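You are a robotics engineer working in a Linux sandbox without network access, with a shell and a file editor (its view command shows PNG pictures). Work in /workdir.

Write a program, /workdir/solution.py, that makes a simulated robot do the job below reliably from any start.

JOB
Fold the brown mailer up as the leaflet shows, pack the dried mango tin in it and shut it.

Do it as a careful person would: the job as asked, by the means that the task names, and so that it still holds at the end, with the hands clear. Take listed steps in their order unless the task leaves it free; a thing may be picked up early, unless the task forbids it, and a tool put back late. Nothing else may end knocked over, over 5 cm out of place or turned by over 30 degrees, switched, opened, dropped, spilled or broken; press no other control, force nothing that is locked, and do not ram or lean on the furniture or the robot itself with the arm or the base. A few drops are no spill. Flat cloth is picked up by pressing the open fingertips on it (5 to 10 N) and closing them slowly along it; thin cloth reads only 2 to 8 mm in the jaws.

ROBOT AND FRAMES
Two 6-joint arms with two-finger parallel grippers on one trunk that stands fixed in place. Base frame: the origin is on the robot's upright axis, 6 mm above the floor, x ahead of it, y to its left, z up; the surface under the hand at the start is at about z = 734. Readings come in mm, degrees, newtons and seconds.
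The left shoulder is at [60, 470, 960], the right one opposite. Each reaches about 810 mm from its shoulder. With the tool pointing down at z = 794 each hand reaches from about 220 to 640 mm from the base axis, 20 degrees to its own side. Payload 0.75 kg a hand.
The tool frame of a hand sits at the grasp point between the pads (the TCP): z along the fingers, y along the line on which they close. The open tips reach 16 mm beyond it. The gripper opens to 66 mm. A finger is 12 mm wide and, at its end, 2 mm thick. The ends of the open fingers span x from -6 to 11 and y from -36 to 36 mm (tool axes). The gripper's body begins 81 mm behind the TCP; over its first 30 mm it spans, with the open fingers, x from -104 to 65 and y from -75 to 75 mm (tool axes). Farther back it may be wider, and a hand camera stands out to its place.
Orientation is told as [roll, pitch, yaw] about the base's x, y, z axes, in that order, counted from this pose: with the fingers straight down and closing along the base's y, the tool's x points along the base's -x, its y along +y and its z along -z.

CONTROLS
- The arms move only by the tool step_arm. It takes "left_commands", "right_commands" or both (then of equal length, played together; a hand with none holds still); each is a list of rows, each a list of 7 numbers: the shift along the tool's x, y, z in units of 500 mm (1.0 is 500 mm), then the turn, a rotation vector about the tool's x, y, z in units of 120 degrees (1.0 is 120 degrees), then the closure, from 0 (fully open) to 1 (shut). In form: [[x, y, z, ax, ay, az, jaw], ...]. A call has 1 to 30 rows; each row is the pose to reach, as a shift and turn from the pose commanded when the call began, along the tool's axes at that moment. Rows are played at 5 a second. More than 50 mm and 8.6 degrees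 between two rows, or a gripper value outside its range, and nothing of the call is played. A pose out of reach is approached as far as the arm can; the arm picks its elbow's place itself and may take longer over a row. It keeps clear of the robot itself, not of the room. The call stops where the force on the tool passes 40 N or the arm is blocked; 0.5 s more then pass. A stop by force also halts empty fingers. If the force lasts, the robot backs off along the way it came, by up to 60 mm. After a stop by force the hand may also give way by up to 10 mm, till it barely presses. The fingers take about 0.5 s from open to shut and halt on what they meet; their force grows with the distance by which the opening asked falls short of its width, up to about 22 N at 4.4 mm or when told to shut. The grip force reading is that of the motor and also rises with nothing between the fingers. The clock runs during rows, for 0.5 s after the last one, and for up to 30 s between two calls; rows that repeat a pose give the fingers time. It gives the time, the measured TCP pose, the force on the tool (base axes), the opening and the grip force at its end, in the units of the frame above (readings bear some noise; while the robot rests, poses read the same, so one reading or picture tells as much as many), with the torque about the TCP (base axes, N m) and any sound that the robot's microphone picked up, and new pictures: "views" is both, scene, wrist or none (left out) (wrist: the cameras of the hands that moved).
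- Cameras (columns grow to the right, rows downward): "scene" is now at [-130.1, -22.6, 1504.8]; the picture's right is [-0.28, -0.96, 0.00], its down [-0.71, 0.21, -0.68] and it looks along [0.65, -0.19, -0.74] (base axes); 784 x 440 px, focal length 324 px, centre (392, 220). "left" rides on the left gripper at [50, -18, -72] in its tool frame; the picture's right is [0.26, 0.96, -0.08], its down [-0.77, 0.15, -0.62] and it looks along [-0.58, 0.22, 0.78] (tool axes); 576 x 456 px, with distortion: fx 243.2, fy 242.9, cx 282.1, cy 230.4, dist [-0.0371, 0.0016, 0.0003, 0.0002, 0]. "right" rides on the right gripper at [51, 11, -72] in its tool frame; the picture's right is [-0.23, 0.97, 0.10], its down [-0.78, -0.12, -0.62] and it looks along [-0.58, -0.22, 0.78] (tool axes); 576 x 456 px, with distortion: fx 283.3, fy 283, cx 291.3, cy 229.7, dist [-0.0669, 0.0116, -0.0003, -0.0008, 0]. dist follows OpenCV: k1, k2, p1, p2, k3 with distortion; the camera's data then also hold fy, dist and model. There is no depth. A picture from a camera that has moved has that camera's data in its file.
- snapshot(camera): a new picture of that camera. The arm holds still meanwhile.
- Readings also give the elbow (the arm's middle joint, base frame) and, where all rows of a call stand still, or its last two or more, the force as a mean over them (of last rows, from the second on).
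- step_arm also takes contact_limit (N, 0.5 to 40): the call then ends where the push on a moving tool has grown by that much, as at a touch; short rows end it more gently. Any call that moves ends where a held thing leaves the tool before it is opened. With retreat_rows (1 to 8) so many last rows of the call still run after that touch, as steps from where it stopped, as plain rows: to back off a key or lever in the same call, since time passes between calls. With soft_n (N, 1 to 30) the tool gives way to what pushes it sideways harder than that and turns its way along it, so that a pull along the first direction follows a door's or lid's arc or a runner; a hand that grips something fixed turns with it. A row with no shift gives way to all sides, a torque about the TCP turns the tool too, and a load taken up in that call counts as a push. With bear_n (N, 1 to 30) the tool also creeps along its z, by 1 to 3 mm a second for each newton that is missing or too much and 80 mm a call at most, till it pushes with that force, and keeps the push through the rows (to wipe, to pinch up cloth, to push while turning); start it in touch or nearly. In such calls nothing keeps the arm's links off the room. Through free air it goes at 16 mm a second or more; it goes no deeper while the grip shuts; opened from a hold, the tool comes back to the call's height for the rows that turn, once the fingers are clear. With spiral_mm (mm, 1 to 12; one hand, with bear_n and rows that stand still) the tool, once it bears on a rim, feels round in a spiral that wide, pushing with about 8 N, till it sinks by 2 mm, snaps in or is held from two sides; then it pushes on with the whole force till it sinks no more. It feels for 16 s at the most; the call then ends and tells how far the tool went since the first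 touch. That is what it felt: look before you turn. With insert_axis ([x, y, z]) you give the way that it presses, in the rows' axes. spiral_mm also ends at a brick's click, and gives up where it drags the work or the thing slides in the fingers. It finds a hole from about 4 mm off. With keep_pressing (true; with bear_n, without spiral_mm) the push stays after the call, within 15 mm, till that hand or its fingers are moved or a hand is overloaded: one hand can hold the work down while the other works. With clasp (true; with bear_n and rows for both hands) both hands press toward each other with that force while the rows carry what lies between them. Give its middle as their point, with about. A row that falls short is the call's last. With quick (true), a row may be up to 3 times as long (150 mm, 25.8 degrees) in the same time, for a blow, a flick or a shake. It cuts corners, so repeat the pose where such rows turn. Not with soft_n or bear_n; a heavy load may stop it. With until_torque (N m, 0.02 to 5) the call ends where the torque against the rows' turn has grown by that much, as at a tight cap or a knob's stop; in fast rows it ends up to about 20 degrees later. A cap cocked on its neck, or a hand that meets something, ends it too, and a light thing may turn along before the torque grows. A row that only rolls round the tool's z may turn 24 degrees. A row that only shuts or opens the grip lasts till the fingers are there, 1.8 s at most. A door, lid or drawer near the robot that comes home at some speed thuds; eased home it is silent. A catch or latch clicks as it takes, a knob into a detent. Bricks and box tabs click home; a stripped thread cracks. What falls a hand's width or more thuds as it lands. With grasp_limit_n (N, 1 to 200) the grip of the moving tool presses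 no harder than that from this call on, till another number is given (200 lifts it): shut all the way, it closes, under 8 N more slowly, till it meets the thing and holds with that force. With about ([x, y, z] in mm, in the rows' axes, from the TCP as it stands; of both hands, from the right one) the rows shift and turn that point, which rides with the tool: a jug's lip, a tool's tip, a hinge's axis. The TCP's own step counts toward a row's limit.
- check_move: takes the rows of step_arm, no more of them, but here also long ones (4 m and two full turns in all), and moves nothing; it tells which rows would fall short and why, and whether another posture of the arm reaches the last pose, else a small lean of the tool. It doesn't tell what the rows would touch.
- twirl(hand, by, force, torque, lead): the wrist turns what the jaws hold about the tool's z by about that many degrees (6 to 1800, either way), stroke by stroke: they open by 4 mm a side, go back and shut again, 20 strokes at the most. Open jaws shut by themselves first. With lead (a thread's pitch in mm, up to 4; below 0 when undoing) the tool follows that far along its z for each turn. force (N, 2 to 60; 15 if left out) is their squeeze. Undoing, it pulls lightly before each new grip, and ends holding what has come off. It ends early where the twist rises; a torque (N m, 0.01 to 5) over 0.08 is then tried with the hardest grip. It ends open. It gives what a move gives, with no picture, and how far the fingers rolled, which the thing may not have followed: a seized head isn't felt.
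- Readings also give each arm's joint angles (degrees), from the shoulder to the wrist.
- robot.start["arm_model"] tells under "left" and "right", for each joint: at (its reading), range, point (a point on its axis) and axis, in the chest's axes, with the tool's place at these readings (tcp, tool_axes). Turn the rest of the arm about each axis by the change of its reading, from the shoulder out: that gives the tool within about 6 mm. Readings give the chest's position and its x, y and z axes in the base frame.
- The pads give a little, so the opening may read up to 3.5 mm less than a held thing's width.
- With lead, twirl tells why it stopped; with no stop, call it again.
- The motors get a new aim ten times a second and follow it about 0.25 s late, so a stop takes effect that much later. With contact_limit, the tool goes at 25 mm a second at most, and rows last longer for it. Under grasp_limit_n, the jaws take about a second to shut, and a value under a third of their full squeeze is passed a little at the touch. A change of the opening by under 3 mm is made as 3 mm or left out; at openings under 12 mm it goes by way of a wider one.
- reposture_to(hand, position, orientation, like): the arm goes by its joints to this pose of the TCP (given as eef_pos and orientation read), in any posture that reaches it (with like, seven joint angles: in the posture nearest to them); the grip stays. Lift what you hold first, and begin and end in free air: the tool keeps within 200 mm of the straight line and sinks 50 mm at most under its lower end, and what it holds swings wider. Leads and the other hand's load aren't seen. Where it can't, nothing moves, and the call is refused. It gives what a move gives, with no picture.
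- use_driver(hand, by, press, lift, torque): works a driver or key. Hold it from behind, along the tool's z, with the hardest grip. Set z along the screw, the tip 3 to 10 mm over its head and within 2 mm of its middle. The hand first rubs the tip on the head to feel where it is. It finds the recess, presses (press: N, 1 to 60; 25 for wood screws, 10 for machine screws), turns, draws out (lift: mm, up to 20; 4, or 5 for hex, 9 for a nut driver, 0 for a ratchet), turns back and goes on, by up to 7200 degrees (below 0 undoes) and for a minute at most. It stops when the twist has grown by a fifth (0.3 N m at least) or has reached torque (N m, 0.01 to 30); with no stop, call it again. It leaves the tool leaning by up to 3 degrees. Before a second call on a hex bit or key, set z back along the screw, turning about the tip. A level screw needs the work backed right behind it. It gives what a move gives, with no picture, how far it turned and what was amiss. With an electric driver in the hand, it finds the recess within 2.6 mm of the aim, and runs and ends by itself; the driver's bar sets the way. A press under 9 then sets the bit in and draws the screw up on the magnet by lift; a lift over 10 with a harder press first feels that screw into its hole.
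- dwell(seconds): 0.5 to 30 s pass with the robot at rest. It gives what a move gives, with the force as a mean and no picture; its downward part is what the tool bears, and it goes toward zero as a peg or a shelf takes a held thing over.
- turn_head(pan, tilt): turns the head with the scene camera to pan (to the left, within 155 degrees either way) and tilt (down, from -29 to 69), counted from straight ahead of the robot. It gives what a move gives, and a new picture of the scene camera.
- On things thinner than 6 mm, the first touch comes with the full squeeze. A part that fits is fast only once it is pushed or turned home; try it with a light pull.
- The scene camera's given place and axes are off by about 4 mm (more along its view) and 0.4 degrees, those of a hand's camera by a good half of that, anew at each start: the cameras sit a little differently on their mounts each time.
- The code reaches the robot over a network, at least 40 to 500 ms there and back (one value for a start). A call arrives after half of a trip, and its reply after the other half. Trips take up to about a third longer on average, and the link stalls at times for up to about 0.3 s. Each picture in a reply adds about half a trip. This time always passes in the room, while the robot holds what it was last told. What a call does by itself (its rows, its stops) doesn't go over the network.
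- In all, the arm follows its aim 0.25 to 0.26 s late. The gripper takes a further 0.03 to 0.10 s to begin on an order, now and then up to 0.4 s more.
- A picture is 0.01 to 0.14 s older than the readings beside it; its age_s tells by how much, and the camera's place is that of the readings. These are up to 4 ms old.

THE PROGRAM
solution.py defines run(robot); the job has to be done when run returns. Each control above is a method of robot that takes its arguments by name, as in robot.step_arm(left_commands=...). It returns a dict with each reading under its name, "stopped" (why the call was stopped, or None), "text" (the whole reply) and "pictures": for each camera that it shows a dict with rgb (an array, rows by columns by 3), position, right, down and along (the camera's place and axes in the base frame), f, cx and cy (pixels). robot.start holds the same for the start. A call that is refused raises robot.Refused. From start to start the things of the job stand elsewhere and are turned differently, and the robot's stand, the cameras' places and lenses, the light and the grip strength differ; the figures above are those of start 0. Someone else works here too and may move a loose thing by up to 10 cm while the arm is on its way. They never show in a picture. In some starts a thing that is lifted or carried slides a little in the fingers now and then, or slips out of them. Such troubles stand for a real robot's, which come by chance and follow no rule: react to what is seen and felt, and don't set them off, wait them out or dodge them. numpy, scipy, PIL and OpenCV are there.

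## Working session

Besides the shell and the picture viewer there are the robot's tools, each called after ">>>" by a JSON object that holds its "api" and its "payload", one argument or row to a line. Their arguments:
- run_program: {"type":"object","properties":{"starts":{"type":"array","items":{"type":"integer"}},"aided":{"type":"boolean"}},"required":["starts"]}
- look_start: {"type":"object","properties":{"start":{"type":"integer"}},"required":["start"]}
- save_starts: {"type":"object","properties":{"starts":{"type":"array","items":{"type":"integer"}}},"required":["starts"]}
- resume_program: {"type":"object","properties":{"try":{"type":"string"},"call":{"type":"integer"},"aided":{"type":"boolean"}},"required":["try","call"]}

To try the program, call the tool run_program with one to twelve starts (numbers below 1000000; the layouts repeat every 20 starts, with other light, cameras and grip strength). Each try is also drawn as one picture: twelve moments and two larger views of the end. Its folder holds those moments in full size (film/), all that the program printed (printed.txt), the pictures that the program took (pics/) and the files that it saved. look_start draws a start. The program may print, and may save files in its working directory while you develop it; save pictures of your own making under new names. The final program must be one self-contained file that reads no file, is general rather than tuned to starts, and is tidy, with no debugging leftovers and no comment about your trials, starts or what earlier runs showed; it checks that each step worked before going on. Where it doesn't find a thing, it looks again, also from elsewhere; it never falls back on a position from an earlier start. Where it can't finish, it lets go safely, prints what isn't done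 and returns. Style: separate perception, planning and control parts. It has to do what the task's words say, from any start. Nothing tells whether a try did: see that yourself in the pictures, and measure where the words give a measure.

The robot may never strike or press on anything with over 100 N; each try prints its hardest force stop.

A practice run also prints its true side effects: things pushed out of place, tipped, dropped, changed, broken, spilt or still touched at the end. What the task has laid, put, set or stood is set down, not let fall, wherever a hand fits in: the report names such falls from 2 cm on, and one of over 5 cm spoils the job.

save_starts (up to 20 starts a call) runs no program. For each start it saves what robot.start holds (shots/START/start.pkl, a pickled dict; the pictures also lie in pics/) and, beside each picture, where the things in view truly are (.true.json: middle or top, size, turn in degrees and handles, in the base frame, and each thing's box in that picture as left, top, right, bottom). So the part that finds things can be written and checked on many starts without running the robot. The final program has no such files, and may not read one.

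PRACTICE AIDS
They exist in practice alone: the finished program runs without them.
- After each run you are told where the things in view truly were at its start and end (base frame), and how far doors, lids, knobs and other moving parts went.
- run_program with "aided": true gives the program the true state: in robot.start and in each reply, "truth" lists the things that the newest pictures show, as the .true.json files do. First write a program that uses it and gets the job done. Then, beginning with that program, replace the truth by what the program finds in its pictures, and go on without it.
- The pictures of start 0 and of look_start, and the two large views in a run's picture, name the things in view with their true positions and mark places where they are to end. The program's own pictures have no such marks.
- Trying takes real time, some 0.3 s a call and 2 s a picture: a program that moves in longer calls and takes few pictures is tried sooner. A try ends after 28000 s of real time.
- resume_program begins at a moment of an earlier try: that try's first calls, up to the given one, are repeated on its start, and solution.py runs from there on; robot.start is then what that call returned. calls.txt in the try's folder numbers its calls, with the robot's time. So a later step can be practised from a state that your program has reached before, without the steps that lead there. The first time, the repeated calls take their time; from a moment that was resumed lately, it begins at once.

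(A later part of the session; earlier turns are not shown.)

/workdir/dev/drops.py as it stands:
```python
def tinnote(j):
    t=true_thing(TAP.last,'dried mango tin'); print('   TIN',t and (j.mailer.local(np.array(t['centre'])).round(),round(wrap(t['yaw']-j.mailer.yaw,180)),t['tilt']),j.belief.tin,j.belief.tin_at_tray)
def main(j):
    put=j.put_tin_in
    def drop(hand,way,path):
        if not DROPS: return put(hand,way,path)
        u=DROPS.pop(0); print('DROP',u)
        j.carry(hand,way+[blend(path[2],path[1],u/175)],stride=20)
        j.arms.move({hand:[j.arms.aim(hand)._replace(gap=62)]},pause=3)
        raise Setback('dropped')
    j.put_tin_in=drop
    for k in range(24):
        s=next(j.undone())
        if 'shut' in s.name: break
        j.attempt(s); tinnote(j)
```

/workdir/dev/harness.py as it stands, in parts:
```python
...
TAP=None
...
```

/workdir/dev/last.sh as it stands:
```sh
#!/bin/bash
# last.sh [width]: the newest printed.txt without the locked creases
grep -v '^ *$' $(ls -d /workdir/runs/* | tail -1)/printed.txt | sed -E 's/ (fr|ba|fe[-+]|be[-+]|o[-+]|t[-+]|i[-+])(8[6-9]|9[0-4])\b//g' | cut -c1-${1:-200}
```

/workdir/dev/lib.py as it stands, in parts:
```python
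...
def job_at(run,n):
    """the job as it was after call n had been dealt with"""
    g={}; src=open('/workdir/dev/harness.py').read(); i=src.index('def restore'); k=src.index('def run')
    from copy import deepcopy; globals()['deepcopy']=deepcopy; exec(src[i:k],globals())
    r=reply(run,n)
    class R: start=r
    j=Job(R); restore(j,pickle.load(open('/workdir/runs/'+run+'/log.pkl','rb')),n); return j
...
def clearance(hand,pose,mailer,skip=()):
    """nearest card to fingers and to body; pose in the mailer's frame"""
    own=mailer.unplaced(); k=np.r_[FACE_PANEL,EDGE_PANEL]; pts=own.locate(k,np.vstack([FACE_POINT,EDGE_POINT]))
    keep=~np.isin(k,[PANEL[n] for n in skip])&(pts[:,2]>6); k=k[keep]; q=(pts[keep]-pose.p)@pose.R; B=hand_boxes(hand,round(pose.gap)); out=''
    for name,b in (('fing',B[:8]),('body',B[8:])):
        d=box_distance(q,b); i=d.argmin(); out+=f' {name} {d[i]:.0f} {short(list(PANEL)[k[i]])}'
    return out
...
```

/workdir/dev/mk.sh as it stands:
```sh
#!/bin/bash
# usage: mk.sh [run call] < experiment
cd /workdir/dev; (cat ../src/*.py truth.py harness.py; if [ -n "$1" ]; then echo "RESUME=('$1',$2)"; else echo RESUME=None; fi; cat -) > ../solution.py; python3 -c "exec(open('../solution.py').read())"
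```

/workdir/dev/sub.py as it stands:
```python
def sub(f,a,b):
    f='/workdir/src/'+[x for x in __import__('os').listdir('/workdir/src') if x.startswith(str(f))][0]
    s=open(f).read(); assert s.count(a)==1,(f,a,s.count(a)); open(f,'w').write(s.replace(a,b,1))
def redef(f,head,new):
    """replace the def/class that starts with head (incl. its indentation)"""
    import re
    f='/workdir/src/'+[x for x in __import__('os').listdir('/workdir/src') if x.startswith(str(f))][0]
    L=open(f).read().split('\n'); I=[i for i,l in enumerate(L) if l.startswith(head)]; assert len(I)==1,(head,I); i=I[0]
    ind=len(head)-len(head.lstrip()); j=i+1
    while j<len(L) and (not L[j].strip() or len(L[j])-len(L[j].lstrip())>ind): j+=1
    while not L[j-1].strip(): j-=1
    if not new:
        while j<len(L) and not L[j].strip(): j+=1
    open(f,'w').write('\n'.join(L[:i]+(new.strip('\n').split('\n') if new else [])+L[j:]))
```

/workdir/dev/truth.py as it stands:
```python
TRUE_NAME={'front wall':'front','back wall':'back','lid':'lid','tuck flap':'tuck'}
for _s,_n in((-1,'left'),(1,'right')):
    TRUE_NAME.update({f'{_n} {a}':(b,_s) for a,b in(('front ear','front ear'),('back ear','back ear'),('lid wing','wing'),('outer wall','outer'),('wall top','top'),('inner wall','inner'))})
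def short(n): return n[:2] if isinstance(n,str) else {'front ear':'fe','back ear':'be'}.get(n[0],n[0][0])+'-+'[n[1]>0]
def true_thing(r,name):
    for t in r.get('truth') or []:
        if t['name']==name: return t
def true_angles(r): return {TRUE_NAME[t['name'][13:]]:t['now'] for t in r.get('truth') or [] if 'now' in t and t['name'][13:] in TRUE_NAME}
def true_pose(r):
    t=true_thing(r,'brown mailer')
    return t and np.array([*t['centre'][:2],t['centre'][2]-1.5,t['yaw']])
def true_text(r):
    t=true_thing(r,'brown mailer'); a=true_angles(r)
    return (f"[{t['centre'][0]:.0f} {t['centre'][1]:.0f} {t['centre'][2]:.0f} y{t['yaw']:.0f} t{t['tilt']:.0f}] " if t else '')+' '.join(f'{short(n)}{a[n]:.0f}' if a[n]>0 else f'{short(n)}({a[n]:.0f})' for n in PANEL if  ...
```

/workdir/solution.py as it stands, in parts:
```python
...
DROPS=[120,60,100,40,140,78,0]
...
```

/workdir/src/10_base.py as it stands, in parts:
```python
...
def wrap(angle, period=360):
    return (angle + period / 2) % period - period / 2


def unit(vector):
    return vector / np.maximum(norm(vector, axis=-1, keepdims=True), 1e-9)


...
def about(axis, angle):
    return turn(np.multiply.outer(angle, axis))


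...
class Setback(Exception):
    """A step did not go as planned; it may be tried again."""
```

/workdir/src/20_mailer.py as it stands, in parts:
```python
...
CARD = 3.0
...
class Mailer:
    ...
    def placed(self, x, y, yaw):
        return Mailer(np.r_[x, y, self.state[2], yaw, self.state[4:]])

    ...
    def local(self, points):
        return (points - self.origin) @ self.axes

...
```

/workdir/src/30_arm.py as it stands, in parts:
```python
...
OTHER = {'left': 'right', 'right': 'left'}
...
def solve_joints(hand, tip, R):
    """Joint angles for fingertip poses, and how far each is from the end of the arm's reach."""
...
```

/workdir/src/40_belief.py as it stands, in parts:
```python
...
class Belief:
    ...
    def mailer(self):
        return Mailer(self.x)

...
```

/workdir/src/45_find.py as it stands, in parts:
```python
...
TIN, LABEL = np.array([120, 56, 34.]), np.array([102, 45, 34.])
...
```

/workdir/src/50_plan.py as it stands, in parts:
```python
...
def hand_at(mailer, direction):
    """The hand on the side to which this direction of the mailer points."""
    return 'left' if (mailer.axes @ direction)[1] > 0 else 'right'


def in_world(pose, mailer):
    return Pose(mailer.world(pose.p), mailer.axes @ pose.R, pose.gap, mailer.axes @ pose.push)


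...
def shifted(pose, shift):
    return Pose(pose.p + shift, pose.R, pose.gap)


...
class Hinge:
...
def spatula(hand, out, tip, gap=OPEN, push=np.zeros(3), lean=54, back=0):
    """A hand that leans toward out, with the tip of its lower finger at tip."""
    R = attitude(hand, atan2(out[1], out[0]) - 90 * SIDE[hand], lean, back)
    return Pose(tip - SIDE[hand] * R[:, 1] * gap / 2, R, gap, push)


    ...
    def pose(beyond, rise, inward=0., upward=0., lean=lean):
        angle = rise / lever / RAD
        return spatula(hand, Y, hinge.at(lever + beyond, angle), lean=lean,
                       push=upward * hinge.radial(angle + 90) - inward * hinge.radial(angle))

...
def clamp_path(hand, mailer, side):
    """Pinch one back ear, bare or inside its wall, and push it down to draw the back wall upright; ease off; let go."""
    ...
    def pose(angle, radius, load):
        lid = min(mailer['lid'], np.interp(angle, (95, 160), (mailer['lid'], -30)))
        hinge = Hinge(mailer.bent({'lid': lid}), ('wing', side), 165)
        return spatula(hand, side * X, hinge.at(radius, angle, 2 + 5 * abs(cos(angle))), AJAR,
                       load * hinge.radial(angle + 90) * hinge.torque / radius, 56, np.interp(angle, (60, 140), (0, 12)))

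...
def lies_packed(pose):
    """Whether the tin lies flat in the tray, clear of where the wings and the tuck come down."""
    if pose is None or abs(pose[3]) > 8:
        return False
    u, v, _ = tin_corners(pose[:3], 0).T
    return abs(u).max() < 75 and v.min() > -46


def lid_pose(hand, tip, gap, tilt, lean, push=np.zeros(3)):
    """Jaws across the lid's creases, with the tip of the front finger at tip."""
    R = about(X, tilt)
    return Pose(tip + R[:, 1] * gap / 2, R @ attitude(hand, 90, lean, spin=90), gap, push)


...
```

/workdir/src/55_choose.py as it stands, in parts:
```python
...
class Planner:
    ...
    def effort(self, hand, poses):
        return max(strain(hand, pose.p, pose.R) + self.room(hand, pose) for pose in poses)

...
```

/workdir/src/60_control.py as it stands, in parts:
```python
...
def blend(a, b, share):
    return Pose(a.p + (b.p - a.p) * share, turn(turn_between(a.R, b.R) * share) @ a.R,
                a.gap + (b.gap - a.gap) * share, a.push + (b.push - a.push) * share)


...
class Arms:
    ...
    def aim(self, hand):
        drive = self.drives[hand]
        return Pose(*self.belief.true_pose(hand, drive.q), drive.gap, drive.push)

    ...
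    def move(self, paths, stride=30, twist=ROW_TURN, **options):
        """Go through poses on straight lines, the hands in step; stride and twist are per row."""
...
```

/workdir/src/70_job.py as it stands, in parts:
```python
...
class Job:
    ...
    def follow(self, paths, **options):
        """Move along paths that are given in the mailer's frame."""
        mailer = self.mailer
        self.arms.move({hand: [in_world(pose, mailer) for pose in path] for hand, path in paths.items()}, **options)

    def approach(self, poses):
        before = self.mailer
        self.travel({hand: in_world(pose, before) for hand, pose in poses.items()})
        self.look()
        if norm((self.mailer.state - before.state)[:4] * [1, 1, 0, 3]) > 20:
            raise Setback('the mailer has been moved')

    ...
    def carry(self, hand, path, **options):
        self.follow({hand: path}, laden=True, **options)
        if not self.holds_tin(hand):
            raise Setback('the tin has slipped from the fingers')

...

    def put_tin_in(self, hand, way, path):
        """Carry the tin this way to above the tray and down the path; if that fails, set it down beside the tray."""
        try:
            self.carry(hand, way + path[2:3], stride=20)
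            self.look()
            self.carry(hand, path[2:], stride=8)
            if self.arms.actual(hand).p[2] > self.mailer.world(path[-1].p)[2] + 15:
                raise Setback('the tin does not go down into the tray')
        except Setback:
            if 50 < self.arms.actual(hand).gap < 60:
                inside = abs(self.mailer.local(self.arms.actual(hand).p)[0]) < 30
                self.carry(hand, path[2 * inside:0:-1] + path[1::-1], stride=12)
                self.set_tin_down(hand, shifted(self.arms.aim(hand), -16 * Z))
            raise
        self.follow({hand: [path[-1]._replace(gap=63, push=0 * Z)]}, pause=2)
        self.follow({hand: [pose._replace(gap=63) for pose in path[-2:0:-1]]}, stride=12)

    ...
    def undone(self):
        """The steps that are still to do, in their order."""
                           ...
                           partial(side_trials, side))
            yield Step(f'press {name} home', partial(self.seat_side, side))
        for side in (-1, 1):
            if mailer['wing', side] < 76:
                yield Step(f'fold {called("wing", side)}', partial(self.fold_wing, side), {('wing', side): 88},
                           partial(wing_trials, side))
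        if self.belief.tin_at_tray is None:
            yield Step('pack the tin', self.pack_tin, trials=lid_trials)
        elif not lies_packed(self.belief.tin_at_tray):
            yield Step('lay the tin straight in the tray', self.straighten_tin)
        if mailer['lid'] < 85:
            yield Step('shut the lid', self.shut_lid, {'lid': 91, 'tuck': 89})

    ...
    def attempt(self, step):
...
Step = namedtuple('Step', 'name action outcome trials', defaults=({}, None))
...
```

```bash
cd /workdir && cat > /tmp/e.py <<'E'
exec(open('/workdir/dev/sub.py').read())
sub(50,'''def lid_pose(''','''def lies_against_wall(pose):
    """Whether the tin lies flat in the tray with no room for a finger at its side."""
    return abs(pose[3]) <= 8 and abs(pose[1]) > 14


def nudging_path(hand, side, pose):
    """Press on the tin's top and slide it to the middle of the tray."""
    start, goal = (np.r_[spot, CARD + TIN[2]] for spot in (pose[:2], (0, 0)))
    return [spatula(hand, side * X, tip, 0, pull * unit(goal - start) - 6 * Z, 35, 20) for tip, pull in ((start, 0), (goal, 3))]


def lid_pose(''')
sub(70,'''    def put_tin_in(''','''    def nudge_tin(self):
        """Slide the tin off the wall while the other hand holds the tray."""
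        pose, self.belief.tin_at_tray = self.belief.tin_at_tray, None
        side = 1 if pose[0] > 0 else -1
        hand = hand_at(self.mailer, side * X)
        clamp, path = clamp_path(OTHER[hand], self.mailer, -side)[:3], nudging_path(hand, side, pose)
        self.approach({hand: shifted(path[0], 45 * Z), OTHER[hand]: clamp[0]})
        self.follow({OTHER[hand]: clamp}, stride=8)
        self.follow({hand: [shifted(path[0], 0)] + path}, stride=5, pause=3)
        self.follow({hand: [shifted(path[1], 45 * Z)], OTHER[hand]: clamp[::-1]}, stride=10)

    def put_tin_in(''')
sub(70,'''        elif not lies_packed(self.belief.tin_at_tray):
            yield Step('lay the tin straight in the tray', self.straighten_tin)''','''        elif not lies_packed(self.belief.tin_at_tray):
            yield Step('lay the tin straight in the tray', self.nudge_tin if lies_against_wall(self.belief.tin_at_tray) else self.straighten_tin)''')
E
python3 /tmp/e.py; head -30 runs/105*/printed.txt | cut -c1-200; grep -n "DROP\|TIN" runs/105*/printed.txt | cut -c1-200 | head -50; cat dev/harness.py
```

```text
STEP #252 766s pack the tin
DROP 120
Trying to pack the tin: dropped.
#263 794s look q0.78 [365 -1 749 y-89] fr90 ba90 li(-13) tu51 fe-90 be-90 w-82 o-90 t-90 i-90 fe+90 be+90 w+92 o+90 t+90 i+90 | [362 -1 750 y-89 t0] tu50 fe-90 be-90 w-82 o-90 t-91 i-88 fe+90 be+90 w+
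  => [362 -1 750 y-89 t0] tu50 fe-90 be-90 w-82 o-90 t-91 i-88 fe+90 be+90 w+90 o+90 t+93 i+86 
   TIN (array([-128.,  -19.,   51.]), 0, 37) None None
STEP #263 794s find the tin
#269 806s look q0.76 [365 -2 749 y-89] fr90 ba90 li(-13) tu51 fe-90 be-90 w-82 o-90 t-90 i-90 fe+90 be+90 w+92 o+90 t+90 i+90 | [362 -1 750 y-89 t0] tu50 fe-90 be-90 w-82 o-90 t-91 i-88 fe+90 be+90 w+
  => [362 -1 750 y-89 t0] tu50 fe-90 be-90 w-82 o-90 t-91 i-88 fe+90 be+90 w+90 o+90 t+93 i+86 
   TIN (array([-128.,  -19.,   51.]), 0, 37) None [-127.  -19.   -1.  -37.]
STEP #269 806s lay the tin straight in the tray
#271 809s look q0.73 [365 -1 749 y-89] fr90 ba90 li(-13) tu52 fe-90 be-90 w-82 o-90 t-90 i-90 fe+90 be+90 w+92 o+90 t+90 i+90 | [362 -1 750 y-89 t0] fr89 ba89 li(-12) fe-90 be-90 w-82 o-90 t-91 i-88 w
DROP 60
Trying to lay the tin straight in the tray: dropped.
#278 826s look q0.83 [365 -1 749 y-89] fr90 ba90 li(-13) tu52 fe-90 be-90 w-81 o-90 t-90 i-90 fe+90 be+90 w+92 o+90 t+90 i+90 | [361 -1 750 y-89 t0] tu50 fe-90 be-90 w-82 o-90 t-91 i-88 fe+90 be+90 w+
  => [361 -1 750 y-89 t0] tu50 fe-90 be-90 w-82 o-90 t-91 i-88 fe+90 be+90 w+90 o+90 t+93 i+86 
   TIN (array([-26., -18.,  46.]), 0, 27) None None
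STEP #278 826s find the tin
#281 830s look q0.82 [365 -1 749 y-89] fr90 ba90 li(-13) tu51 fe-90 be-90 w-81 o-90 t-90 i-90 fe+90 be+90 w+92 o+90 t+90 i+90 | [361 -1 750 y-89 t0] tu50 fe-90 be-90 w-82 o-90 t-91 i-88 fe+90 be+90 w+
  => [361 -1 750 y-89 t0] tu50 fe-90 be-90 w-82 o-90 t-91 i-88 fe+90 be+90 w+90 o+90 t+93 i+86 
   TIN (array([-26., -18.,  46.]), 0, 27) None [-26. -15.   0.  27.]
STEP #281 830s lay the tin straight in the tray
#283 836s look q0.86 [365 -1 749 y-89] fr90 ba90 li(-13) tu51 fe-90 be-90 w-81 o-90 t-90 i-90 fe+90 be+90 w+92 o+90 t+90 i+90 | [361 -1 750 y-89 t0] fr90 ba89 li(-14) tu50 fe-90 w-82 o-90 t-91 i-88 fe
DROP 100
Trying to lay the tin straight in the tray: dropped.
#290 850s look q0.77 [366 -2 749 y-90] fr90 ba90 li(-13) tu51 fe-90 be-90 w-81 o-90 t-90 i-90 fe+90 be+90 w+92 o+90 t+90 i+90 | [363 -2 750 y-90 t0] tu50 fe-90 be-90 w-82 o-90 t-91 i-88 fe+90 be+90 w+
  => [363 -2 750 y-90 t0] tu50 fe-90 be-90 w-82 o-90 t-91 i-88 fe+90 be+90 w+90 o+90 t+93 i+86 
   TIN (array([-127.,  -20.,   51.]), 0, 38) None None
STEP #290 850s find the tin
#296 862s look q0.76 [366 -2 749 y-90] fr90 ba90 li(-13) tu51 fe-90 be-90 w-81 o-90 t-90 i-90 fe+90 be+90 w+92 o+90 t+90 i+90 | [363 -2 750 y-90 t0] tu50 fe-90 be-90 w-82 o-90 t-91 i-88 fe+90 be+90 w+
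2:DROP 120
6:   TIN (array([-128.,  -19.,   51.]), 0, 37) None None
10:   TIN (array([-128.,  -19.,   51.]), 0, 37) None [-127.  -19.   -1.  -37.]
13:DROP 60
17:   TIN (array([-26., -18.,  46.]), 0, 27) None None
21:   TIN (array([-26., -18.,  46.]), 0, 27) None [-26. -15.   0.  27.]
24:DROP 100
28:   TIN (array([-127.,  -20.,   51.]), 0, 38) None None
32:   TIN (array([-128.,  -20.,   51.]), 0, 38) None [-127.  -20.    0.  -37.]
35:DROP 40
39:   TIN (array([-25., -20.,  46.]), -1, 27) None None
43:   TIN (array([-25., -20.,  46.]), -1, 27) None [-25. -16.   0.  26.]
46:DROP 140
50:   TIN (array([-146.,  -28.,   46.]), -1, 30) None None
54:   TIN (array([-146.,  -27.,   46.]), -1, 30) None [-145.  -26.    0.  -26.]
57:DROP 78
61:   TIN (array([-48., -21.,  52.]), 0, 35) None None
65:   TIN (array([-48., -21.,  52.]), 0, 35) None [-49. -18.  -1.  33.]
68:DROP 0
72:   TIN (array([ -1., -23.,  21.]), 3, 0) None None
76:   TIN (array([ -1., -23.,  21.]), 3, 0) None [  0. -20.   2.   0.]
82:   TIN (array([ -1., -24.,  21.]), 2, 0) None None
86:   TIN (array([ -1., -24.,  21.]), 3, 0) None [ -1. -21.   2.   0.]
93:   TIN (array([  2., -31.,  21.]), 0, 0) None None
97:   TIN (array([  2., -31.,  21.]), -1, 0) None [  1. -27.  -1.   0.]
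104:   TIN (array([  1., -31.,  20.]), 0, 0) None None
108:   TIN (array([  1., -30.,  20.]), 0, 0) None [  1. -27.  -1.  -1.]
115:   TIN (array([  1., -29.,  20.]), 0, 0) None None
119:   TIN (array([  1., -29.,  20.]), 0, 0) None [  2. -27.  -1.  -2.]
126:   TIN (array([ -0., -28.,  20.]), 0, 0) None None
130:   TIN (array([  0., -28.,  20.]), 0, 0) None [  0. -26.   0.  -2.]
# ---------------- development harness (not part of the final program)
import pickle,os,sys,traceback,time
from copy import deepcopy
class Tap:
    verbose=False
    def __init__(s,robot,n=0): s._r=robot; s.start=robot.start; s.Refused=robot.Refused; s.n=n; s.log={}; s.keep(robot.start); s.job=None
    def keep(s,r): s.last=r; s.log[s.n]={**{k:v for k,v in r.items() if k not in('pictures','arm_model')},'v2':1,'pics':list(r.get('pictures') or [])}
    def snap(s):
        j=s.job
        if j:
            b=dict(j.belief.__dict__); b['P']=b['P'].copy(); b['x']=b['x'].copy(); b['last_tip']=dict(b['last_tip']); b['site']=b['site'] and b['site'].__dict__
            s.log[s.n]['state']=(b,{h:deepcopy(d.__dict__) for h,d in j.arms.drives.items()},{k:(('M',v.state) if isinstance(v,Mailer) else ('V',deepcopy(v))) for k,v in j.__dict__.items() if k not in('robot','belief','arms','eyes','plan') and not callable(v)})
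    def __getattr__(s,name):
        def f(**k):
            s.snap(); quiet=k.get('views')
            if Tap.verbose>=2 and name=='step_arm' and not quiet: k['views']='scene' if Tap.verbose==2 else 'both'
            r=getattr(s._r,name)(**k); s.n+=1; s.keep(r); s.log[s.n]['call']=(name,k)
            for l in r['text'].split('\n'):
                if any(w in l for w in('sound','heard','leant','out of reach','stopped','click')): print('   !',s.n,l[:170])
            if Tap.verbose and name=='step_arm' and not quiet:
                j=s.job; m=j.mailer
                def one(h):
                    p,R=j.belief.true_pose(h,read_joints(r,h)); w=r[h+'_width']; I=lambda v:','.join(str(int(round(x))) for x in v)
                    e=(p-j.belief.true_pose(h,s.aims[h])[0])@m.axes if h in s.__dict__.get('aims',{}) else 0*p
                    return f"{h[0]}({I(m.local(p+SIDE[h]*R[:,1]*w/2))})e({I(e)})w{w:.0f} F({I(np.array(r[h+'_wrist_force'])@m.axes)})"
                note(*[one(h) for h in HANDS if h+'_commands' in k ])
            return r
        return f
TAP=None
_rows=Drive.rows
def _rw(self,steps):
    if TAP and len(steps): TAP.__dict__.setdefault('aims',{})[self.hand]=steps[-1][0]
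    return _rows(self,steps)
Drive.rows=_rw
def note(*a):
    print(f"#{TAP.n} {TAP.last['time']:.0f}s",*a,'|',true_text(TAP.last))
def belief_text(m): return f"[{m.origin[0]:.0f} {m.origin[1]:.0f} {m.origin[2]+1.5:.0f} y{wrap(m.yaw):.0f}] "+' '.join(f'{short(n)}{m[n]:.0f}' if m[n]>0 else f'{short(n)}({m[n]:.0f})' for n in list(PANEL)[1:] if abs(m[n])>2)
_track=Eyes.track
def _tr(self,*a,**k):
    try: f=_track(self,*a,**k)
    except Setback as e: note('LOOK FAILED',e); raise
    note(f'look q{f.quality:.2f}',belief_text(self.belief.mailer)); return f
Eyes.track=_tr
_att=Job.attempt
def _at(self,step):
    print(f'STEP #{TAP.n} {TAP.last["time"]:.0f}s {step.name}'); _att(self,step)
    m=self.mailer; a=true_angles(TAP.last)
    print('  =>',true_text(TAP.last) if a else belief_text(m),'WRONG '*any(abs(m[n]-a[n])>9 for n in a)+' '.join(f'{short(n)}{m[n]:.0f}' for n in a if abs(m[n]-a[n])>9))
Job.attempt=_at
def restore(j,log,n):
    b,_,o=log[n]['state']; d=log[n-(0 if 'v2' in log[n] else 1)]['state'][1]; j.belief.__dict__.update(deepcopy(b))
    if b['site']: j.belief.site=Site.__new__(Site); j.belief.site.__dict__.update(b['site'])
    for h in HANDS:
        j.arms.drives[h].__dict__.update(d[h])
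        if log[n]['stopped'] and 'v2' not in log[n]: j.arms.drives[h].anchor(log[n])
    for k,(t,v) in o.items(): setattr(j,k,Mailer(v) if t=='M' else v)
def run(robot):
    global TAP
    np.set_printoptions(suppress=True,precision=1,linewidth=200)
    TAP=Tap(robot,RESUME[1] if RESUME else 0)
    try:
        j=TAP.job=Job(TAP)
        if RESUME: restore(j,pickle.load(open(f'/workdir/runs/{RESUME[0]}/log.pkl','rb')),RESUME[1])
        main(j)
    except Exception: print(''.join(l+'\n' for l in traceback.format_exc().split('\n')[4:] if '^^' not in l))
    TAP.snap(); pickle.dump(TAP.log,open('log.pkl','wb')); print(' '*2500)
```

```bash
cd /workdir && (echo "DROPS=[0]"; sed "s/if 'shut' in s.name: break/pass/; s/s=next(j.undone())/s=next(j.undone(),None)\n        if not s: break/" dev/drops.py) | dev/mk.sh 102_start57 252
```

```text
(no output)
```

>>> {"api": "resume_program", "payload": {
  "try": "102_start57",
  "call": 252,
  "aided": true
}}

```text
start 57: the program ran to its end; ended at 834 s after 24 calls; force stops 0; side effects: none; picture: runs/106_start57/film.png
truly, at the start (base frame, mm): brown mailer middle [270.0, 326.0, 750.0], turned -120.0 degrees; dried mango tin middle [240.0, -68.0, 765.0], turned -34.0 degrees; brown mailer inside top [273.0, 324.0, 751.0], turned -120.0 degrees; brown mailer left front ear middle [255.0, 464.0, 750.0], turned to -0.0 degrees (shut 90.0, open 0.0); brown mailer front wall middle [198.0, 367.0, 750.0], turned to 0.0 degrees (shut 90.0, open 0.0); brown mailer left outer wall middle [328.0, 428.0, 750.0], turned to -0.0 degrees (shut 90.0, open 0.0); brown mailer left wall top middle [343.0, 454.0, 750.0], turned to 0.0 degrees (shut 90.0, open 0.0); brown mailer left inner wall middle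 [358.0, 479.0, 750.0], turned to 0.0 degrees (shut 90.0, open 0.0); brown mailer left back ear middle [396.0, 382.0, 750.0], turned to 0.0 degrees (shut 90.0, open 0.0); brown mailer back wall middle [342.0, 284.0, 750.0], turned to -0.0 degrees (shut 90.0, open 0.0); brown mailer right outer wall middle [211.0, 224.0, 750.0], turned to -0.0 degrees (shut 90.0, open 0.0); oregano jar middle [160.0, -742.0, 782.0], turned -96.0 degrees; brown mailer right wall top middle [196.0, 198.0, 750.0], turned to 0.0 degrees (shut 90.0, open 0.0); brown mailer right inner wall middle [181.0, 173.0, 750.0], turned to 0.0 degrees (shut 90.0, open 0.0); brown mailer right back ear middle [284.0, 188.0, 750.0], turned to 0.0 degrees (shut 90.0, open 0.0); brown mailer left lid wing middle [462.0, 328.0, 750.0], turned to 0.0 degrees (shut 90.0, open 0.0)
truly, at the end (base frame, mm): brown mailer left wall top middle [364.0, 91.0, 803.0], turned to 91.3 degrees (shut 90.0, open 0.0); brown mailer right wall top middle [369.0, -84.0, 803.0], turned to 92.8 degrees (shut 90.0, open 0.0); brown mailer left outer wall middle [364.0, 95.0, 777.0], turned to 89.5 degrees (shut 90.0, open 0.0); brown mailer right outer wall middle [369.0, -88.0, 777.0], turned to 89.5 degrees (shut 90.0, open 0.0); brown mailer left lid wing middle [364.0, 83.0, 781.0], turned to 88.8 degrees (shut 90.0, open 0.0); brown mailer right lid wing middle [368.0, -76.0, 781.0], turned to 90.2 degrees (shut 90.0, open 0.0); brown mailer left inner wall middle [364.0, 87.0, 777.0], turned to 87.9 degrees (shut 90.0, open 0.0); brown mailer right inner wall middle [368.0, -80.0, 777.0], turned to 86.5 degrees (shut 90.0, open 0.0); brown mailer lid middle [367.0, 4.0, 801.0], turned to 91.0 degrees (shut 90.0,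 open 0.0); brown mailer front wall middle [309.0, 2.0, 776.0], turned to 89.0 degrees (shut 90.0, open 0.0); brown mailer tuck flap middle [312.0, 2.0, 775.0], turned to 88.5 degrees (shut 90.0, open 0.0); brown mailer back wall middle [422.0, 5.0, 777.0], turned to 91.4 degrees (shut 90.0, open 0.0); leaflet middle [689.0, 205.0, 881.0], turned -105.0 degrees
truly, parts that move: brown mailer left front ear turns from 90 (shut) to 0 (open) degrees: -0 at the start, -0 to 89.5 on the way, 89.5 at the end; brown mailer front wall turns from 90 (shut) to 0 (open) degrees: 0 at the start, 0 to 89.5 on the way, 89 at the end; brown mailer left outer wall turns from 90 (shut) to 0 (open) degrees: -0 at the start, -0 to 89.5 on the way, 89.5 at the end; brown mailer left wall top turns from 90 (shut) to 0 (open) degrees: 0 at the start, 0 to 91.3 on the way, 91.3 at the end; brown mailer left inner wall turns from 90 (shut) to 0 (open) degrees: 0 at the start, 0 to 87.9 on the way, 87.9 at the end; brown mailer left back ear turns from 90 (shut) to 0 (open) degrees: 0 at the start, 0 to 89.5 on the way, 89.5 at the end; brown mailer back wall turns from 90 (shut) to 0 (open) degrees: -0 at the start, -0 to 91.4 on the way, 91.4 at the end; brown mailer right outer wall turns from 90 (shut) to 0 (open) degrees: -0 at the start, -0 to 89.5 on the way, 89.5 at the end
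```

```bash
cd /workdir && dev/last.sh 130
```

```text
STEP #252 766s pack the tin
DROP 0
Trying to pack the tin: dropped.
#263 797s look q0.83 [365 -0 749 y-89] li(-13) tu51 w-83 w+92 | [362 0 750 y-89 t0] tu50 w-82 w+90
  => [362 0 750 y-89 t0] tu50 w-82 w+90 
   TIN (array([  2., -18.,  21.]), -1, 0) None None
STEP #263 797s find the tin
#266 800s look q0.83 [365 -0 749 y-89] li(-13) tu51 w-83 w+91 | [362 0 750 y-89 t0] tu50 w-82 w+90
  => [362 0 750 y-89 t0] tu50 w-82 w+90 
   TIN (array([  2., -18.,  21.]), -1, 0) None [  2. -15.  -1.   0.]
STEP #266 800s shut the lid
#268 805s look q0.85 [365 -0 749 y-89] li(-13) tu51 w-83 w+91 | [362 0 750 y-89 t0] li(-12) tu50 w-82 w+90
#271 817s look q0.85 [365 -0 749 y-89] li46 tu117 w-83 w+91 | [362 0 750 y-89 t0] li44 tu117 w-87 w+90
#276 834s look q0.88 [369 4 749 y-88] li92 tu83 w-83 w+91 | li91 tu88 w-89 w+90
  => li91 tu88 w-89 w+90 
   TIN None None [  2. -15.  -1.   0.]
```

```bash
cd /workdir && cat > dev/drops.py <<'E'
def tinnote(j):
    t=true_thing(TAP.last,'dried mango tin'); print('   TIN',t and (j.mailer.local(np.array(t['centre'])).round(),round(wrap(t['yaw']-j.mailer.yaw,180)),t['tilt']),j.belief.tin,j.belief.tin_at_tray)
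def main(j):
    put=j.put_tin_in
    def drop(hand,way,path):
        if not DROPS: return put(hand,way,path)
        u,v,yaw=DROPS.pop(0); print('DROP',u,v,yaw)
        p=shifted(blend(path[2],path[1],u/175),v*Y)
        j.carry(hand,way+[p._replace(R=about(Z,yaw)@p.R)],stride=20)
        j.arms.move({hand:[j.arms.aim(hand)._replace(gap=62)]},pause=3)
        raise Setback('dropped')
    j.put_tin_in=drop
    for k in range(30):
        s=next(j.undone(),None)
        if not s: break
        if 'shut' in s.name and DROPS: s=Step('regrip',j.straighten_tin)
        j.attempt(s); tinnote(j)
E
(echo "DROPS=[(0,-7,0),(15,-9,0),(-15,-8,0),(0,8,18),(0,-7,0)]"; cat dev/drops.py) | dev/mk.sh 102_start57 252
```

```text
(no output)
```

>>> {"api": "resume_program", "payload": {
  "try": "102_start57",
  "call": 252,
  "aided": true
}}

```text
start 57: the program ran to its end; ended at 1686 s after 450 calls; force stops 0; side effects: mango tin was dropped, not set down; dried mango tin was let fall 6 cm into its place; picture: runs/107_start57/film.png
truly, at the start (base frame, mm): brown mailer middle [270.0, 326.0, 750.0], turned -120.0 degrees; dried mango tin middle [240.0, -68.0, 765.0], turned -34.0 degrees; brown mailer inside top [273.0, 324.0, 751.0], turned -120.0 degrees; brown mailer left front ear middle [255.0, 464.0, 750.0], turned to -0.0 degrees (shut 90.0, open 0.0); brown mailer front wall middle [198.0, 367.0, 750.0], turned to 0.0 degrees (shut 90.0, open 0.0); brown mailer left outer wall middle [328.0, 428.0, 750.0], turned to -0.0 degrees (shut 90.0, open 0.0); brown mailer left wall top middle [343.0, 454.0, 750.0], turned to 0.0 degrees (shut 90.0, open 0.0); brown mailer left inner wall middle [358.0, 479.0, 750.0], turned to 0.0 degrees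 (shut 90.0, open 0.0); brown mailer left back ear middle [396.0, 382.0, 750.0], turned to 0.0 degrees (shut 90.0, open 0.0); brown mailer back wall middle [342.0, 284.0, 750.0], turned to -0.0 degrees (shut 90.0, open 0.0); brown mailer right outer wall middle [211.0, 224.0, 750.0], turned to -0.0 degrees (shut 90.0, open 0.0); oregano jar middle [160.0, -742.0, 782.0], turned -96.0 degrees; brown mailer right wall top middle [196.0, 198.0, 750.0], turned to 0.0 degrees (shut 90.0, open 0.0); brown mailer right inner wall middle [181.0, 173.0, 750.0], turned to 0.0 degrees (shut 90.0, open 0.0); brown mailer right back ear middle [284.0, 188.0, 750.0], turned to 0.0 degrees (shut 90.0, open 0.0); brown mailer left lid wing middle [462.0, 328.0, 750.0], turned to 0.0 degrees (shut 90.0, open 0.0)
truly, at the end (base frame, mm): brown mailer middle [380.0, 1.0, 750.0], turned -86.0 degrees; dried mango tin middle [378.0, 6.0, 779.0], turned -90.0 degrees; brown mailer inside top [384.0, 1.0, 751.0], turned -86.0 degrees; brown mailer left lid wing middle [425.0, 87.0, 862.0], turned to 82.2 degrees (shut 90.0, open 0.0); brown mailer right lid wing middle [437.0, -74.0, 862.0], turned to 90.2 degrees (shut 90.0, open 0.0); brown mailer right wall top middle [387.0, -87.0, 803.0], turned to 91.6 degrees (shut 90.0, open 0.0); brown mailer left wall top middle [374.0, 88.0, 803.0], turned to 91.3 degrees (shut 90.0, open 0.0); brown mailer right outer wall middle [387.0, -90.0, 777.0], turned to 89.5 degrees (shut 90.0, open 0.0); brown mailer right front ear middle [355.0, -89.0, 775.0], turned to 89.5 degrees (shut 90.0, open 0.0); brown mailer left outer wall middle [373.0, 92.0, 777.0], turned to 89.5 degrees (shut 90.0, open 0.0); brown mailer right inner wall middle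 [387.0, -83.0, 777.0], turned to 87.6 degrees (shut 90.0, open 0.0); brown mailer left inner wall middle [374.0, 85.0, 777.0], turned to 87.9 degrees (shut 90.0, open 0.0); brown mailer left front ear middle [342.0, 86.0, 775.0], turned to 89.5 degrees (shut 90.0, open 0.0); brown mailer left back ear middle [406.0, 91.0, 776.0], turned to 89.5 degrees (shut 90.0, open 0.0); brown mailer tuck flap middle [446.0, 6.0, 927.0], turned to 53.6 degrees (shut 90.0, open 0.0); brown mailer right back ear middle [419.0, -84.0, 776.0], turned to 89.5 degrees (shut 90.0, open 0.0)
truly, parts that move: brown mailer left front ear turns from 90 (shut) to 0 (open) degrees: -0 at the start, -0 to 89.5 on the way, 89.5 at the end; brown mailer front wall turns from 90 (shut) to 0 (open) degrees: 0 at the start, 0 to 89.4 on the way, 89.4 at the end; brown mailer left outer wall turns from 90 (shut) to 0 (open) degrees: -0 at the start, -0 to 89.5 on the way, 89.5 at the end; brown mailer left wall top turns from 90 (shut) to 0 (open) degrees: 0 at the start, 0 to 91.3 on the way, 91.3 at the end; brown mailer left inner wall turns from 90 (shut) to 0 (open) degrees: 0 at the start, 0 to 87.9 on the way, 87.9 at the end; brown mailer left back ear turns from 90 (shut) to 0 (open) degrees: 0 at the start, 0 to 89.5 on the way, 89.5 at the end; brown mailer back wall turns from 90 (shut) to 0 (open) degrees: -0 at the start, -0 to 89.4 on the way, 89.1 at the end; brown mailer right outer wall turns from 90 (shut) to 0 (open) degrees: -0 at the start, -0 to 89.7 on the way, 89.5 at the end
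```

```bash
cd /workdir && dev/last.sh 100 | grep -v "=>"
```

```text
STEP #252 766s pack the tin
DROP 0 -7 0
Trying to pack the tin: dropped.
#264 797s look q0.84 [366 0 749 y-89] li(-13) tu51 w-83 w+92 | [363 0 750 y-89 t0] tu50 w-82 w+90
   TIN (array([ -6., -18.,  21.]), 1, 0) None None
STEP #264 797s find the tin
#267 800s look q0.84 [366 -0 749 y-89] li(-13) tu51 w-83 w+92 | [363 0 750 y-89 t0] tu50 w-82 w+90
   TIN (array([ -6., -18.,  21.]), 1, 0) None [ -6. -14.   1.   0.]
STEP #267 800s regrip
#271 811s look q0.88 [366 0 749 y-89] li(-13) tu51 w-83 w+92 | [363 0 750 y-89 t0] li(-12) tu50 w-82
DROP 15 -9 0
Trying to regrip: dropped.
#279 832s look q0.81 [366 1 749 y-88] li(-13) tu51 w-82 w+92 | [363 1 750 y-88 t0] tu50 w-82 w+90
   TIN (array([-16., -26.,  21.]), -1, 0) None None
STEP #279 832s find the tin
#282 835s look q0.86 [366 1 749 y-88] li(-13) tu51 w-82 w+92 | [363 1 750 y-88 t0] tu50 w-82 w+90
   TIN (array([-16., -26.,  21.]), -1, 0) None [-16. -23.   0.   1.]
STEP #282 835s lay the tin straight in the tray
#284 842s look q0.90 [366 1 749 y-88] li(-13) tu51 w-83 w+91 | [363 1 750 y-88 t0] li(-12) tu50 w-82
   ! 288 left hand out of reach, approached as far as the arm can: row 11 (row 11: joint 6 at its en
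#292 869s look q0.81 [368 3 749 y-88] li(-13) tu52 w-83 w+92 | [365 2 750 y-88 t0] tu52 w-82 w+90
   TIN (array([-3., -2., 21.]), -6, 0) None None
STEP #292 869s find the tin
#295 872s look q0.83 [368 3 749 y-88] li(-13) tu52 w-83 w+92 | [365 2 750 y-88 t0] tu52 w-82 w+90
   TIN (array([-3., -2., 21.]), -6, 0) None [-4.  2. -6.  0.]
STEP #295 872s regrip
#298 882s look q0.77 [368 3 749 y-88] li(-13) tu52 w-83 w+92 | [366 2 750 y-88 t0] li(-15) tu54 w-82
DROP -15 -8 0
Trying to regrip: dropped.
#306 902s look q0.85 [384 1 749 y-85] li(-13) tu54 w-83 w+92 | [380 1 750 y-86 t0] li(-12) tu54 w-82
   TIN (array([-5., -5., 32.]), -5, 88) None None
STEP #306 902s find the tin
Trying to find the tin: the tin is not to be seen.
#323 936s look q0.82 [384 2 749 y-85] li(-13) tu54 w-83 w+92 | [380 1 750 y-86 t0] tu54 w-82 w+90
   TIN (array([-5., -5., 32.]), -5, 88) None None
STEP #323 936s find the tin
Trying to find the tin: the tin is not to be seen.
#340 971s look q0.82 [384 2 749 y-85] li(-13) tu54 w-82 w+92 | [380 1 750 y-86 t0] tu54 w-82 w+90
   TIN (array([-5., -6., 32.]), -5, 88) None None
STEP #340 971s find the tin
Trying to find the tin: the tin is not to be seen.
#358 1007s look q0.81 [384 2 749 y-85] li(-13) tu54 w-82 w+92 | [380 1 750 y-86 t0] tu54 w-82 w+90
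   TIN (array([-5., -5., 32.]), -5, 88) None None
STEP #358 1007s find the tin
Trying to find the tin: the tin is not to be seen.
#375 1041s look q0.81 [384 2 749 y-86] li(-13) tu54 w-82 w+92 | [380 1 750 y-86 t0] tu54 w-82 w+90
   TIN (array([-5., -6., 32.]), -4, 88) None None
STEP #375 1041s find the tin
Trying to find the tin: the tin is not to be seen.
#393 1077s look q0.80 [384 2 749 y-85] li(-13) tu54 w-82 w+92 | [380 1 750 y-86 t0] tu54 w-82 w+90
   TIN (array([-5., -6., 32.]), -5, 88) None None
STEP #393 1077s find the tin
Trying to find the tin: the tin is not to be seen.
#410 1112s look q0.83 [384 2 749 y-85] li(-13) tu54 w-82 w+91 | [380 1 750 y-86 t0] tu54 w-82 w+90
   TIN (array([-5., -6., 32.]), -5, 88) None None
STEP #410 1112s find the tin
Trying to find the tin: the tin is not to be seen.
#427 1147s look q0.82 [384 2 749 y-86] li(-13) tu54 w-82 w+92 | [380 1 750 y-86 t0] tu54 w-82 w+90
   TIN (array([-5., -5., 32.]), -4, 88) None None
STEP #427 1147s find the tin
Trying to find the tin: the tin is not to be seen.
#444 1182s look q0.81 [384 2 749 y-86] li(-13) tu54 w-82 w+91 | [380 1 750 y-86 t0] tu54 w-82 w+90
   TIN (array([-5., -5., 32.]), -4, 88) None None
STEP #444 1182s find the tin
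Trying to find the tin: the tin is not to be seen.
#461 1215s look q0.81 [384 2 749 y-85] li(-13) tu54 w-82 w+91 | [380 1 750 y-86 t0] tu54 w-82 w+90
   TIN (array([-5., -5., 32.]), -5, 88) None None
STEP #461 1215s find the tin
Trying to find the tin: the tin is not to be seen.
#479 1250s look q0.82 [384 2 749 y-86] li(-13) tu54 w-82 w+92 | [380 1 750 y-86 t0] tu54 w-82 w+90
   TIN (array([-5., -6., 32.]), -4, 88) None None
STEP #479 1250s find the tin
Trying to find the tin: the tin is not to be seen.
#498 1285s look q0.80 [384 2 749 y-85] li(-13) tu54 w-82 w+91 | [380 1 750 y-86 t0] tu54 w-82 w+90
   TIN (array([-5., -6., 32.]), -5, 88) None None
STEP #498 1285s find the tin
Trying to find the tin: the tin is not to be seen.
#515 1319s look q0.82 [384 2 749 y-85] li(-13) tu54 w-82 w+92 | [380 1 750 y-86 t0] tu54 w-82 w+90
   TIN (array([-5., -5., 32.]), -5, 88) None None
STEP #515 1319s find the tin
Trying to find the tin: the tin is not to be seen.
#532 1352s look q0.82 [384 2 749 y-86] li(-13) tu54 w-83 w+92 | [380 1 750 y-86 t0] tu54 w-82 w+90
   TIN (array([-5., -5., 32.]), -4, 88) None None
STEP #532 1352s find the tin
Trying to find the tin: the tin is not to be seen.
#549 1386s look q0.83 [384 2 749 y-86] li(-13) tu54 w-82 w+92 | [380 1 750 y-86 t0] tu54 w-82 w+90
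   TIN (array([-5., -5., 32.]), -4, 88) None None
STEP #549 1386s find the tin
Trying to find the tin: the tin is not to be seen.
#566 1418s look q0.82 [384 2 749 y-86] li(-13) tu54 w-83 w+92 | [380 1 750 y-86 t0] tu54 w-82 w+90
   TIN (array([-5., -5., 32.]), -4, 88) None None
STEP #566 1418s find the tin
Trying to find the tin: the tin is not to be seen.
#583 1451s look q0.80 [384 1 749 y-86] li(-13) tu54 w-82 w+92 | [380 1 750 y-86 t0] tu54 w-82 w+90
   TIN (array([-5., -5., 32.]), -4, 88) None None
STEP #583 1451s find the tin
Trying to find the tin: the tin is not to be seen.
#600 1485s look q0.81 [384 2 749 y-86] li(-13) tu54 w-82 w+92 | [380 1 750 y-86 t0] tu54 w-82 w+90
   TIN (array([-5., -5., 32.]), -4, 88) None None
STEP #600 1485s find the tin
Trying to find the tin: the tin is not to be seen.
#617 1518s look q0.80 [384 2 749 y-86] li(-13) tu54 w-82 w+92 | [380 1 750 y-86 t0] tu54 w-82 w+90
   TIN (array([-5., -5., 32.]), -4, 88) None None
STEP #617 1518s find the tin
Trying to find the tin: the tin is not to be seen.
#634 1552s look q0.82 [384 2 749 y-86] li(-13) tu54 w-82 w+92 | [380 1 750 y-86 t0] tu54 w-82 w+90
   TIN (array([-5., -5., 32.]), -4, 88) None None
STEP #634 1552s find the tin
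Trying to find the tin: the tin is not to be seen.
#651 1585s look q0.82 [384 2 749 y-86] li(-13) tu54 w-83 w+92 | [380 1 750 y-86 t0] tu54 w-82 w+90
   TIN (array([-5., -5., 32.]), -4, 88) None None
STEP #651 1585s find the tin
Trying to find the tin: the tin is not to be seen.
#668 1619s look q0.83 [384 2 749 y-86] li(-13) tu54 w-82 w+91 | [380 1 750 y-86 t0] tu54 w-82 w+90
   TIN (array([-5., -5., 32.]), -4, 88) None None
STEP #668 1619s find the tin
Trying to find the tin: the tin is not to be seen.
#685 1653s look q0.80 [384 2 749 y-86] li(-13) tu54 w-83 w+92 | [380 1 750 y-86 t0] tu54 w-82 w+90
   TIN (array([-5., -5., 32.]), -4, 88) None None
STEP #685 1653s find the tin
Trying to find the tin: the tin is not to be seen.
#702 1686s look q0.80 [384 1 749 y-86] li(-13) tu54 w-82 w+91 | [380 1 750 y-86 t0] tu54 w-82 w+90
   TIN (array([-5., -6., 32.]), -4, 88) None None
```

```bash
cd /workdir && cat dev/lib.py | head -80
```

```text
# loads the sources for offline work
import glob,pickle,json,sys,os,time
for _f in sorted(glob.glob('/workdir/src/*.py')): exec(compile(open(_f).read(),_f,'exec'))
np.set_printoptions(suppress=True,precision=2,linewidth=200)
exec(open('/workdir/dev/truth.py').read())
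def overlay(view,mailer,scale=1):
    im=np.clip(view.rgb[...,::-1]*230/view.white,0,255).astype('u1').copy(); e=Edges(view,mailer)
    im=cv2.resize(im,None,fx=scale,fy=scale,interpolation=cv2.INTER_CUBIC)
    for p,r in zip(e.pixels,e.rim): cv2.circle(im,tuple(np.round((p+.5)*scale-.5).astype(int)),1,(255,0,0) if r else (0,0,255),-1)
    return im if view.name=='scene' else im[::-1,::-1].copy()
def tile(ims,cols,out='/tmp/m.png',scale=1,names=None):
    ims=[cv2.resize(i,None,fx=scale,fy=scale,interpolation=cv2.INTER_AREA) for i in ims]
    H=max(i.shape[0] for i in ims);W=max(i.shape[1] for i in ims); M=np.zeros((-(-len(ims)//cols)*H,cols*W,3),'u1')
    for k,i in enumerate(ims):
        if names: cv2.putText(i,str(names[k]),(3,14),0,.5,(0,0,255),1)
        M[k//cols*H:k//cols*H+i.shape[0],k%cols*W:k%cols*W+i.shape[1]]=i
    cv2.imwrite(out,M)
def shot(i):
    s=pickle.load(open(f'/workdir/shots/{i}/start.pkl','rb')); t=json.load(open(f'/workdir/shots/{i}/pics/000_scene.true.json'))
    s['truth']=t if isinstance(t,list) else t['things']; return s
def loadpic(f):
    p=json.load(open(f[:-4]+'.json')); p={k:(np.array(v) if isinstance(v,list) else v) for k,v in p.items()}
    p['rgb']=cv2.imread(f)[...,::-1].copy(); return p
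@lru_cache(4)
def runlog(run): return pickle.load(open('/workdir/runs/'+run+'/log.pkl','rb'))
def reply(run,n):
    d='/workdir/runs/'+run; L=runlog(run); r=dict(L[n]); r['pictures']={c:loadpic(sorted(glob.glob(f'{d}/pics/*_{c}.png'),key=lambda f:int(os.path.basename(f).split('_')[0]))[-sum(c in L[k]['pics'] for k in L if k>=n)]) for c in r['pics']}; return r
def job_at(run,n):
    """the job as it was after call n had been dealt with"""
    g={}; src=open('/workdir/dev/harness.py').read(); i=src.index('def restore'); k=src.index('def run')
    from copy import deepcopy; globals()['deepcopy']=deepcopy; exec(src[i:k],globals())
    r=reply(run,n)
    class R: start=r
    j=Job(R); restore(j,pickle.load(open('/workdir/runs/'+run+'/log.pkl','rb')),n); return j
exec(open('/workdir/dev/truth.py').read())
def clearance(hand,pose,mailer,skip=()):
    """nearest card to fingers and to body; pose in the mailer's frame"""
    own=mailer.unplaced(); k=np.r_[FACE_PANEL,EDGE_PANEL]; pts=own.locate(k,np.vstack([FACE_POINT,EDGE_POINT]))
    keep=~np.isin(k,[PANEL[n] for n in skip])&(pts[:,2]>6); k=k[keep]; q=(pts[keep]-pose.p)@pose.R; B=hand_boxes(hand,round(pose.gap)); out=''
    for name,b in (('fing',B[:8]),('body',B[8:])):
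        d=box_distance(q,b); i=d.argmin(); out+=f' {name} {d[i]:.0f} {short(list(PANEL)[k[i]])}'
    return out
def topdown(j,r,states=(),step=2.):
    v=View('scene',r,j.belief); h=j.belief.x[2]; xs,ys=np.arange(900,100,-step),np.arange(600,-600,-step)
    P=grid(xs,ys,[h]).reshape(len(xs),len(ys),3); im=np.clip(sample(np.float32(v.rgb),v.project(P))[...,::-1]*230/v.white,0,255).astype('u1').copy()
    S=j.belief.site; im[abs(S.inland(P))<1.5]=(0,0,255); im[abs(S.from_leaflet(P,h)-1)<1.2]=(255,0,255)
    for k,st in enumerate(states):
        for p in st.locate(EDGE_PANEL,EDGE_POINT): cv2.circle(im,(int((600-p[1])/step),int((900-p[0])/step)),1,[(255,0,0),(0,140,0),(0,200,255)][k%3],-1)
    return im
```

```bash
cd /workdir && cat > /tmp/a.py <<'E'
exec(open('/workdir/dev/lib.py').read())
j=job_at('107_start57',282); m=j.mailer
for x in (340,390,450):
  m=m.placed(x,0,-90)
  for lean,back in ((35,20),(45,10),(45,15),(40,10),(35,10),(45,20),(30,30)):
    p=spatula('left',-X,np.array([-5,-12,37.]),0,0*Z,lean,back); w=in_world(p,m)
    print(x,lean,back,round(j.plan.effort('left',[w,shifted(w,45*Z)])),solve_joints('left',w.p,w.R)[0].round(),clearance('left',p,m))
E
python3 /tmp/a.py
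```

```text
340 35 20 264 [ 60.  32. 109. -96.   2. 162.]  fing 2 fr body -11 w-
340 45 10 4 [ 53.  33. 111. 114.  18. -52.]  fing 9 fr body -12 w-
340 45 15 50 [ 56.  33. 113. 139.  15. -74.]  fing 4 fr body -9 w-
340 40 10 24 [ 55.  33. 108.  90.  13. -27.]  fing 10 fr body -17 w-
340 35 10 30 [ 56.  33. 105.  54.  13.   9.]  fing 11 fr body -23 w-
340 45 20 135 [  58.   33.  114.  168.   16. -100.]  fing -1 fr body -6 w-
340 30 30 2 [ 66.  33. 107. -86.  17. 155.]  fing -2 fr body 8 w-
390 35 20 197 [ 55.  35. 102.  29.   4.  33.]  fing 2 fr body -11 w-
390 45 10 0 [ 48.  37. 103.  95.  20. -36.]  fing 9 fr body -12 w-
390 45 15 17 [ 50.  36. 105. 115.  15. -54.]  fing 4 fr body -9 w-
390 40 10 1 [ 49.  37. 100.  72.  17. -13.]  fing 10 fr body -17 w-
390 35 10 0 [50. 37. 97. 47. 18. 12.]  fing 11 fr body -23 w-
390 45 20 81 [ 52.  36. 107. 144.  13. -81.]  fing -1 fr body -6 w-
390 30 30 26 [ 60.  36. 102. -77.  13. 141.]  fing -2 fr body 8 w-
450 35 20 52 [49. 40. 91. 32. 11. 25.]  fing 2 fr body -11 w-
450 45 10 0 [ 42.  42.  91.  76.  24. -19.]  fing 9 fr body -12 w-
450 45 15 0 [ 44.  41.  94.  88.  18. -30.]  fing 4 fr body -9 w-
450 40 10 0 [44. 42. 88. 58. 24. -2.]  fing 10 fr body -17 w-
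450 35 10 0 [45. 42. 85. 40. 25. 15.]  fing 11 fr body -23 w-
450 45 20 32 [ 46.  40.  97. 110.  13. -50.]  fing -1 fr body -6 w-
450 30 30 53 [ 54.  40.  92. -52.  11. 110.]  fing -2 fr body 8 w-
```

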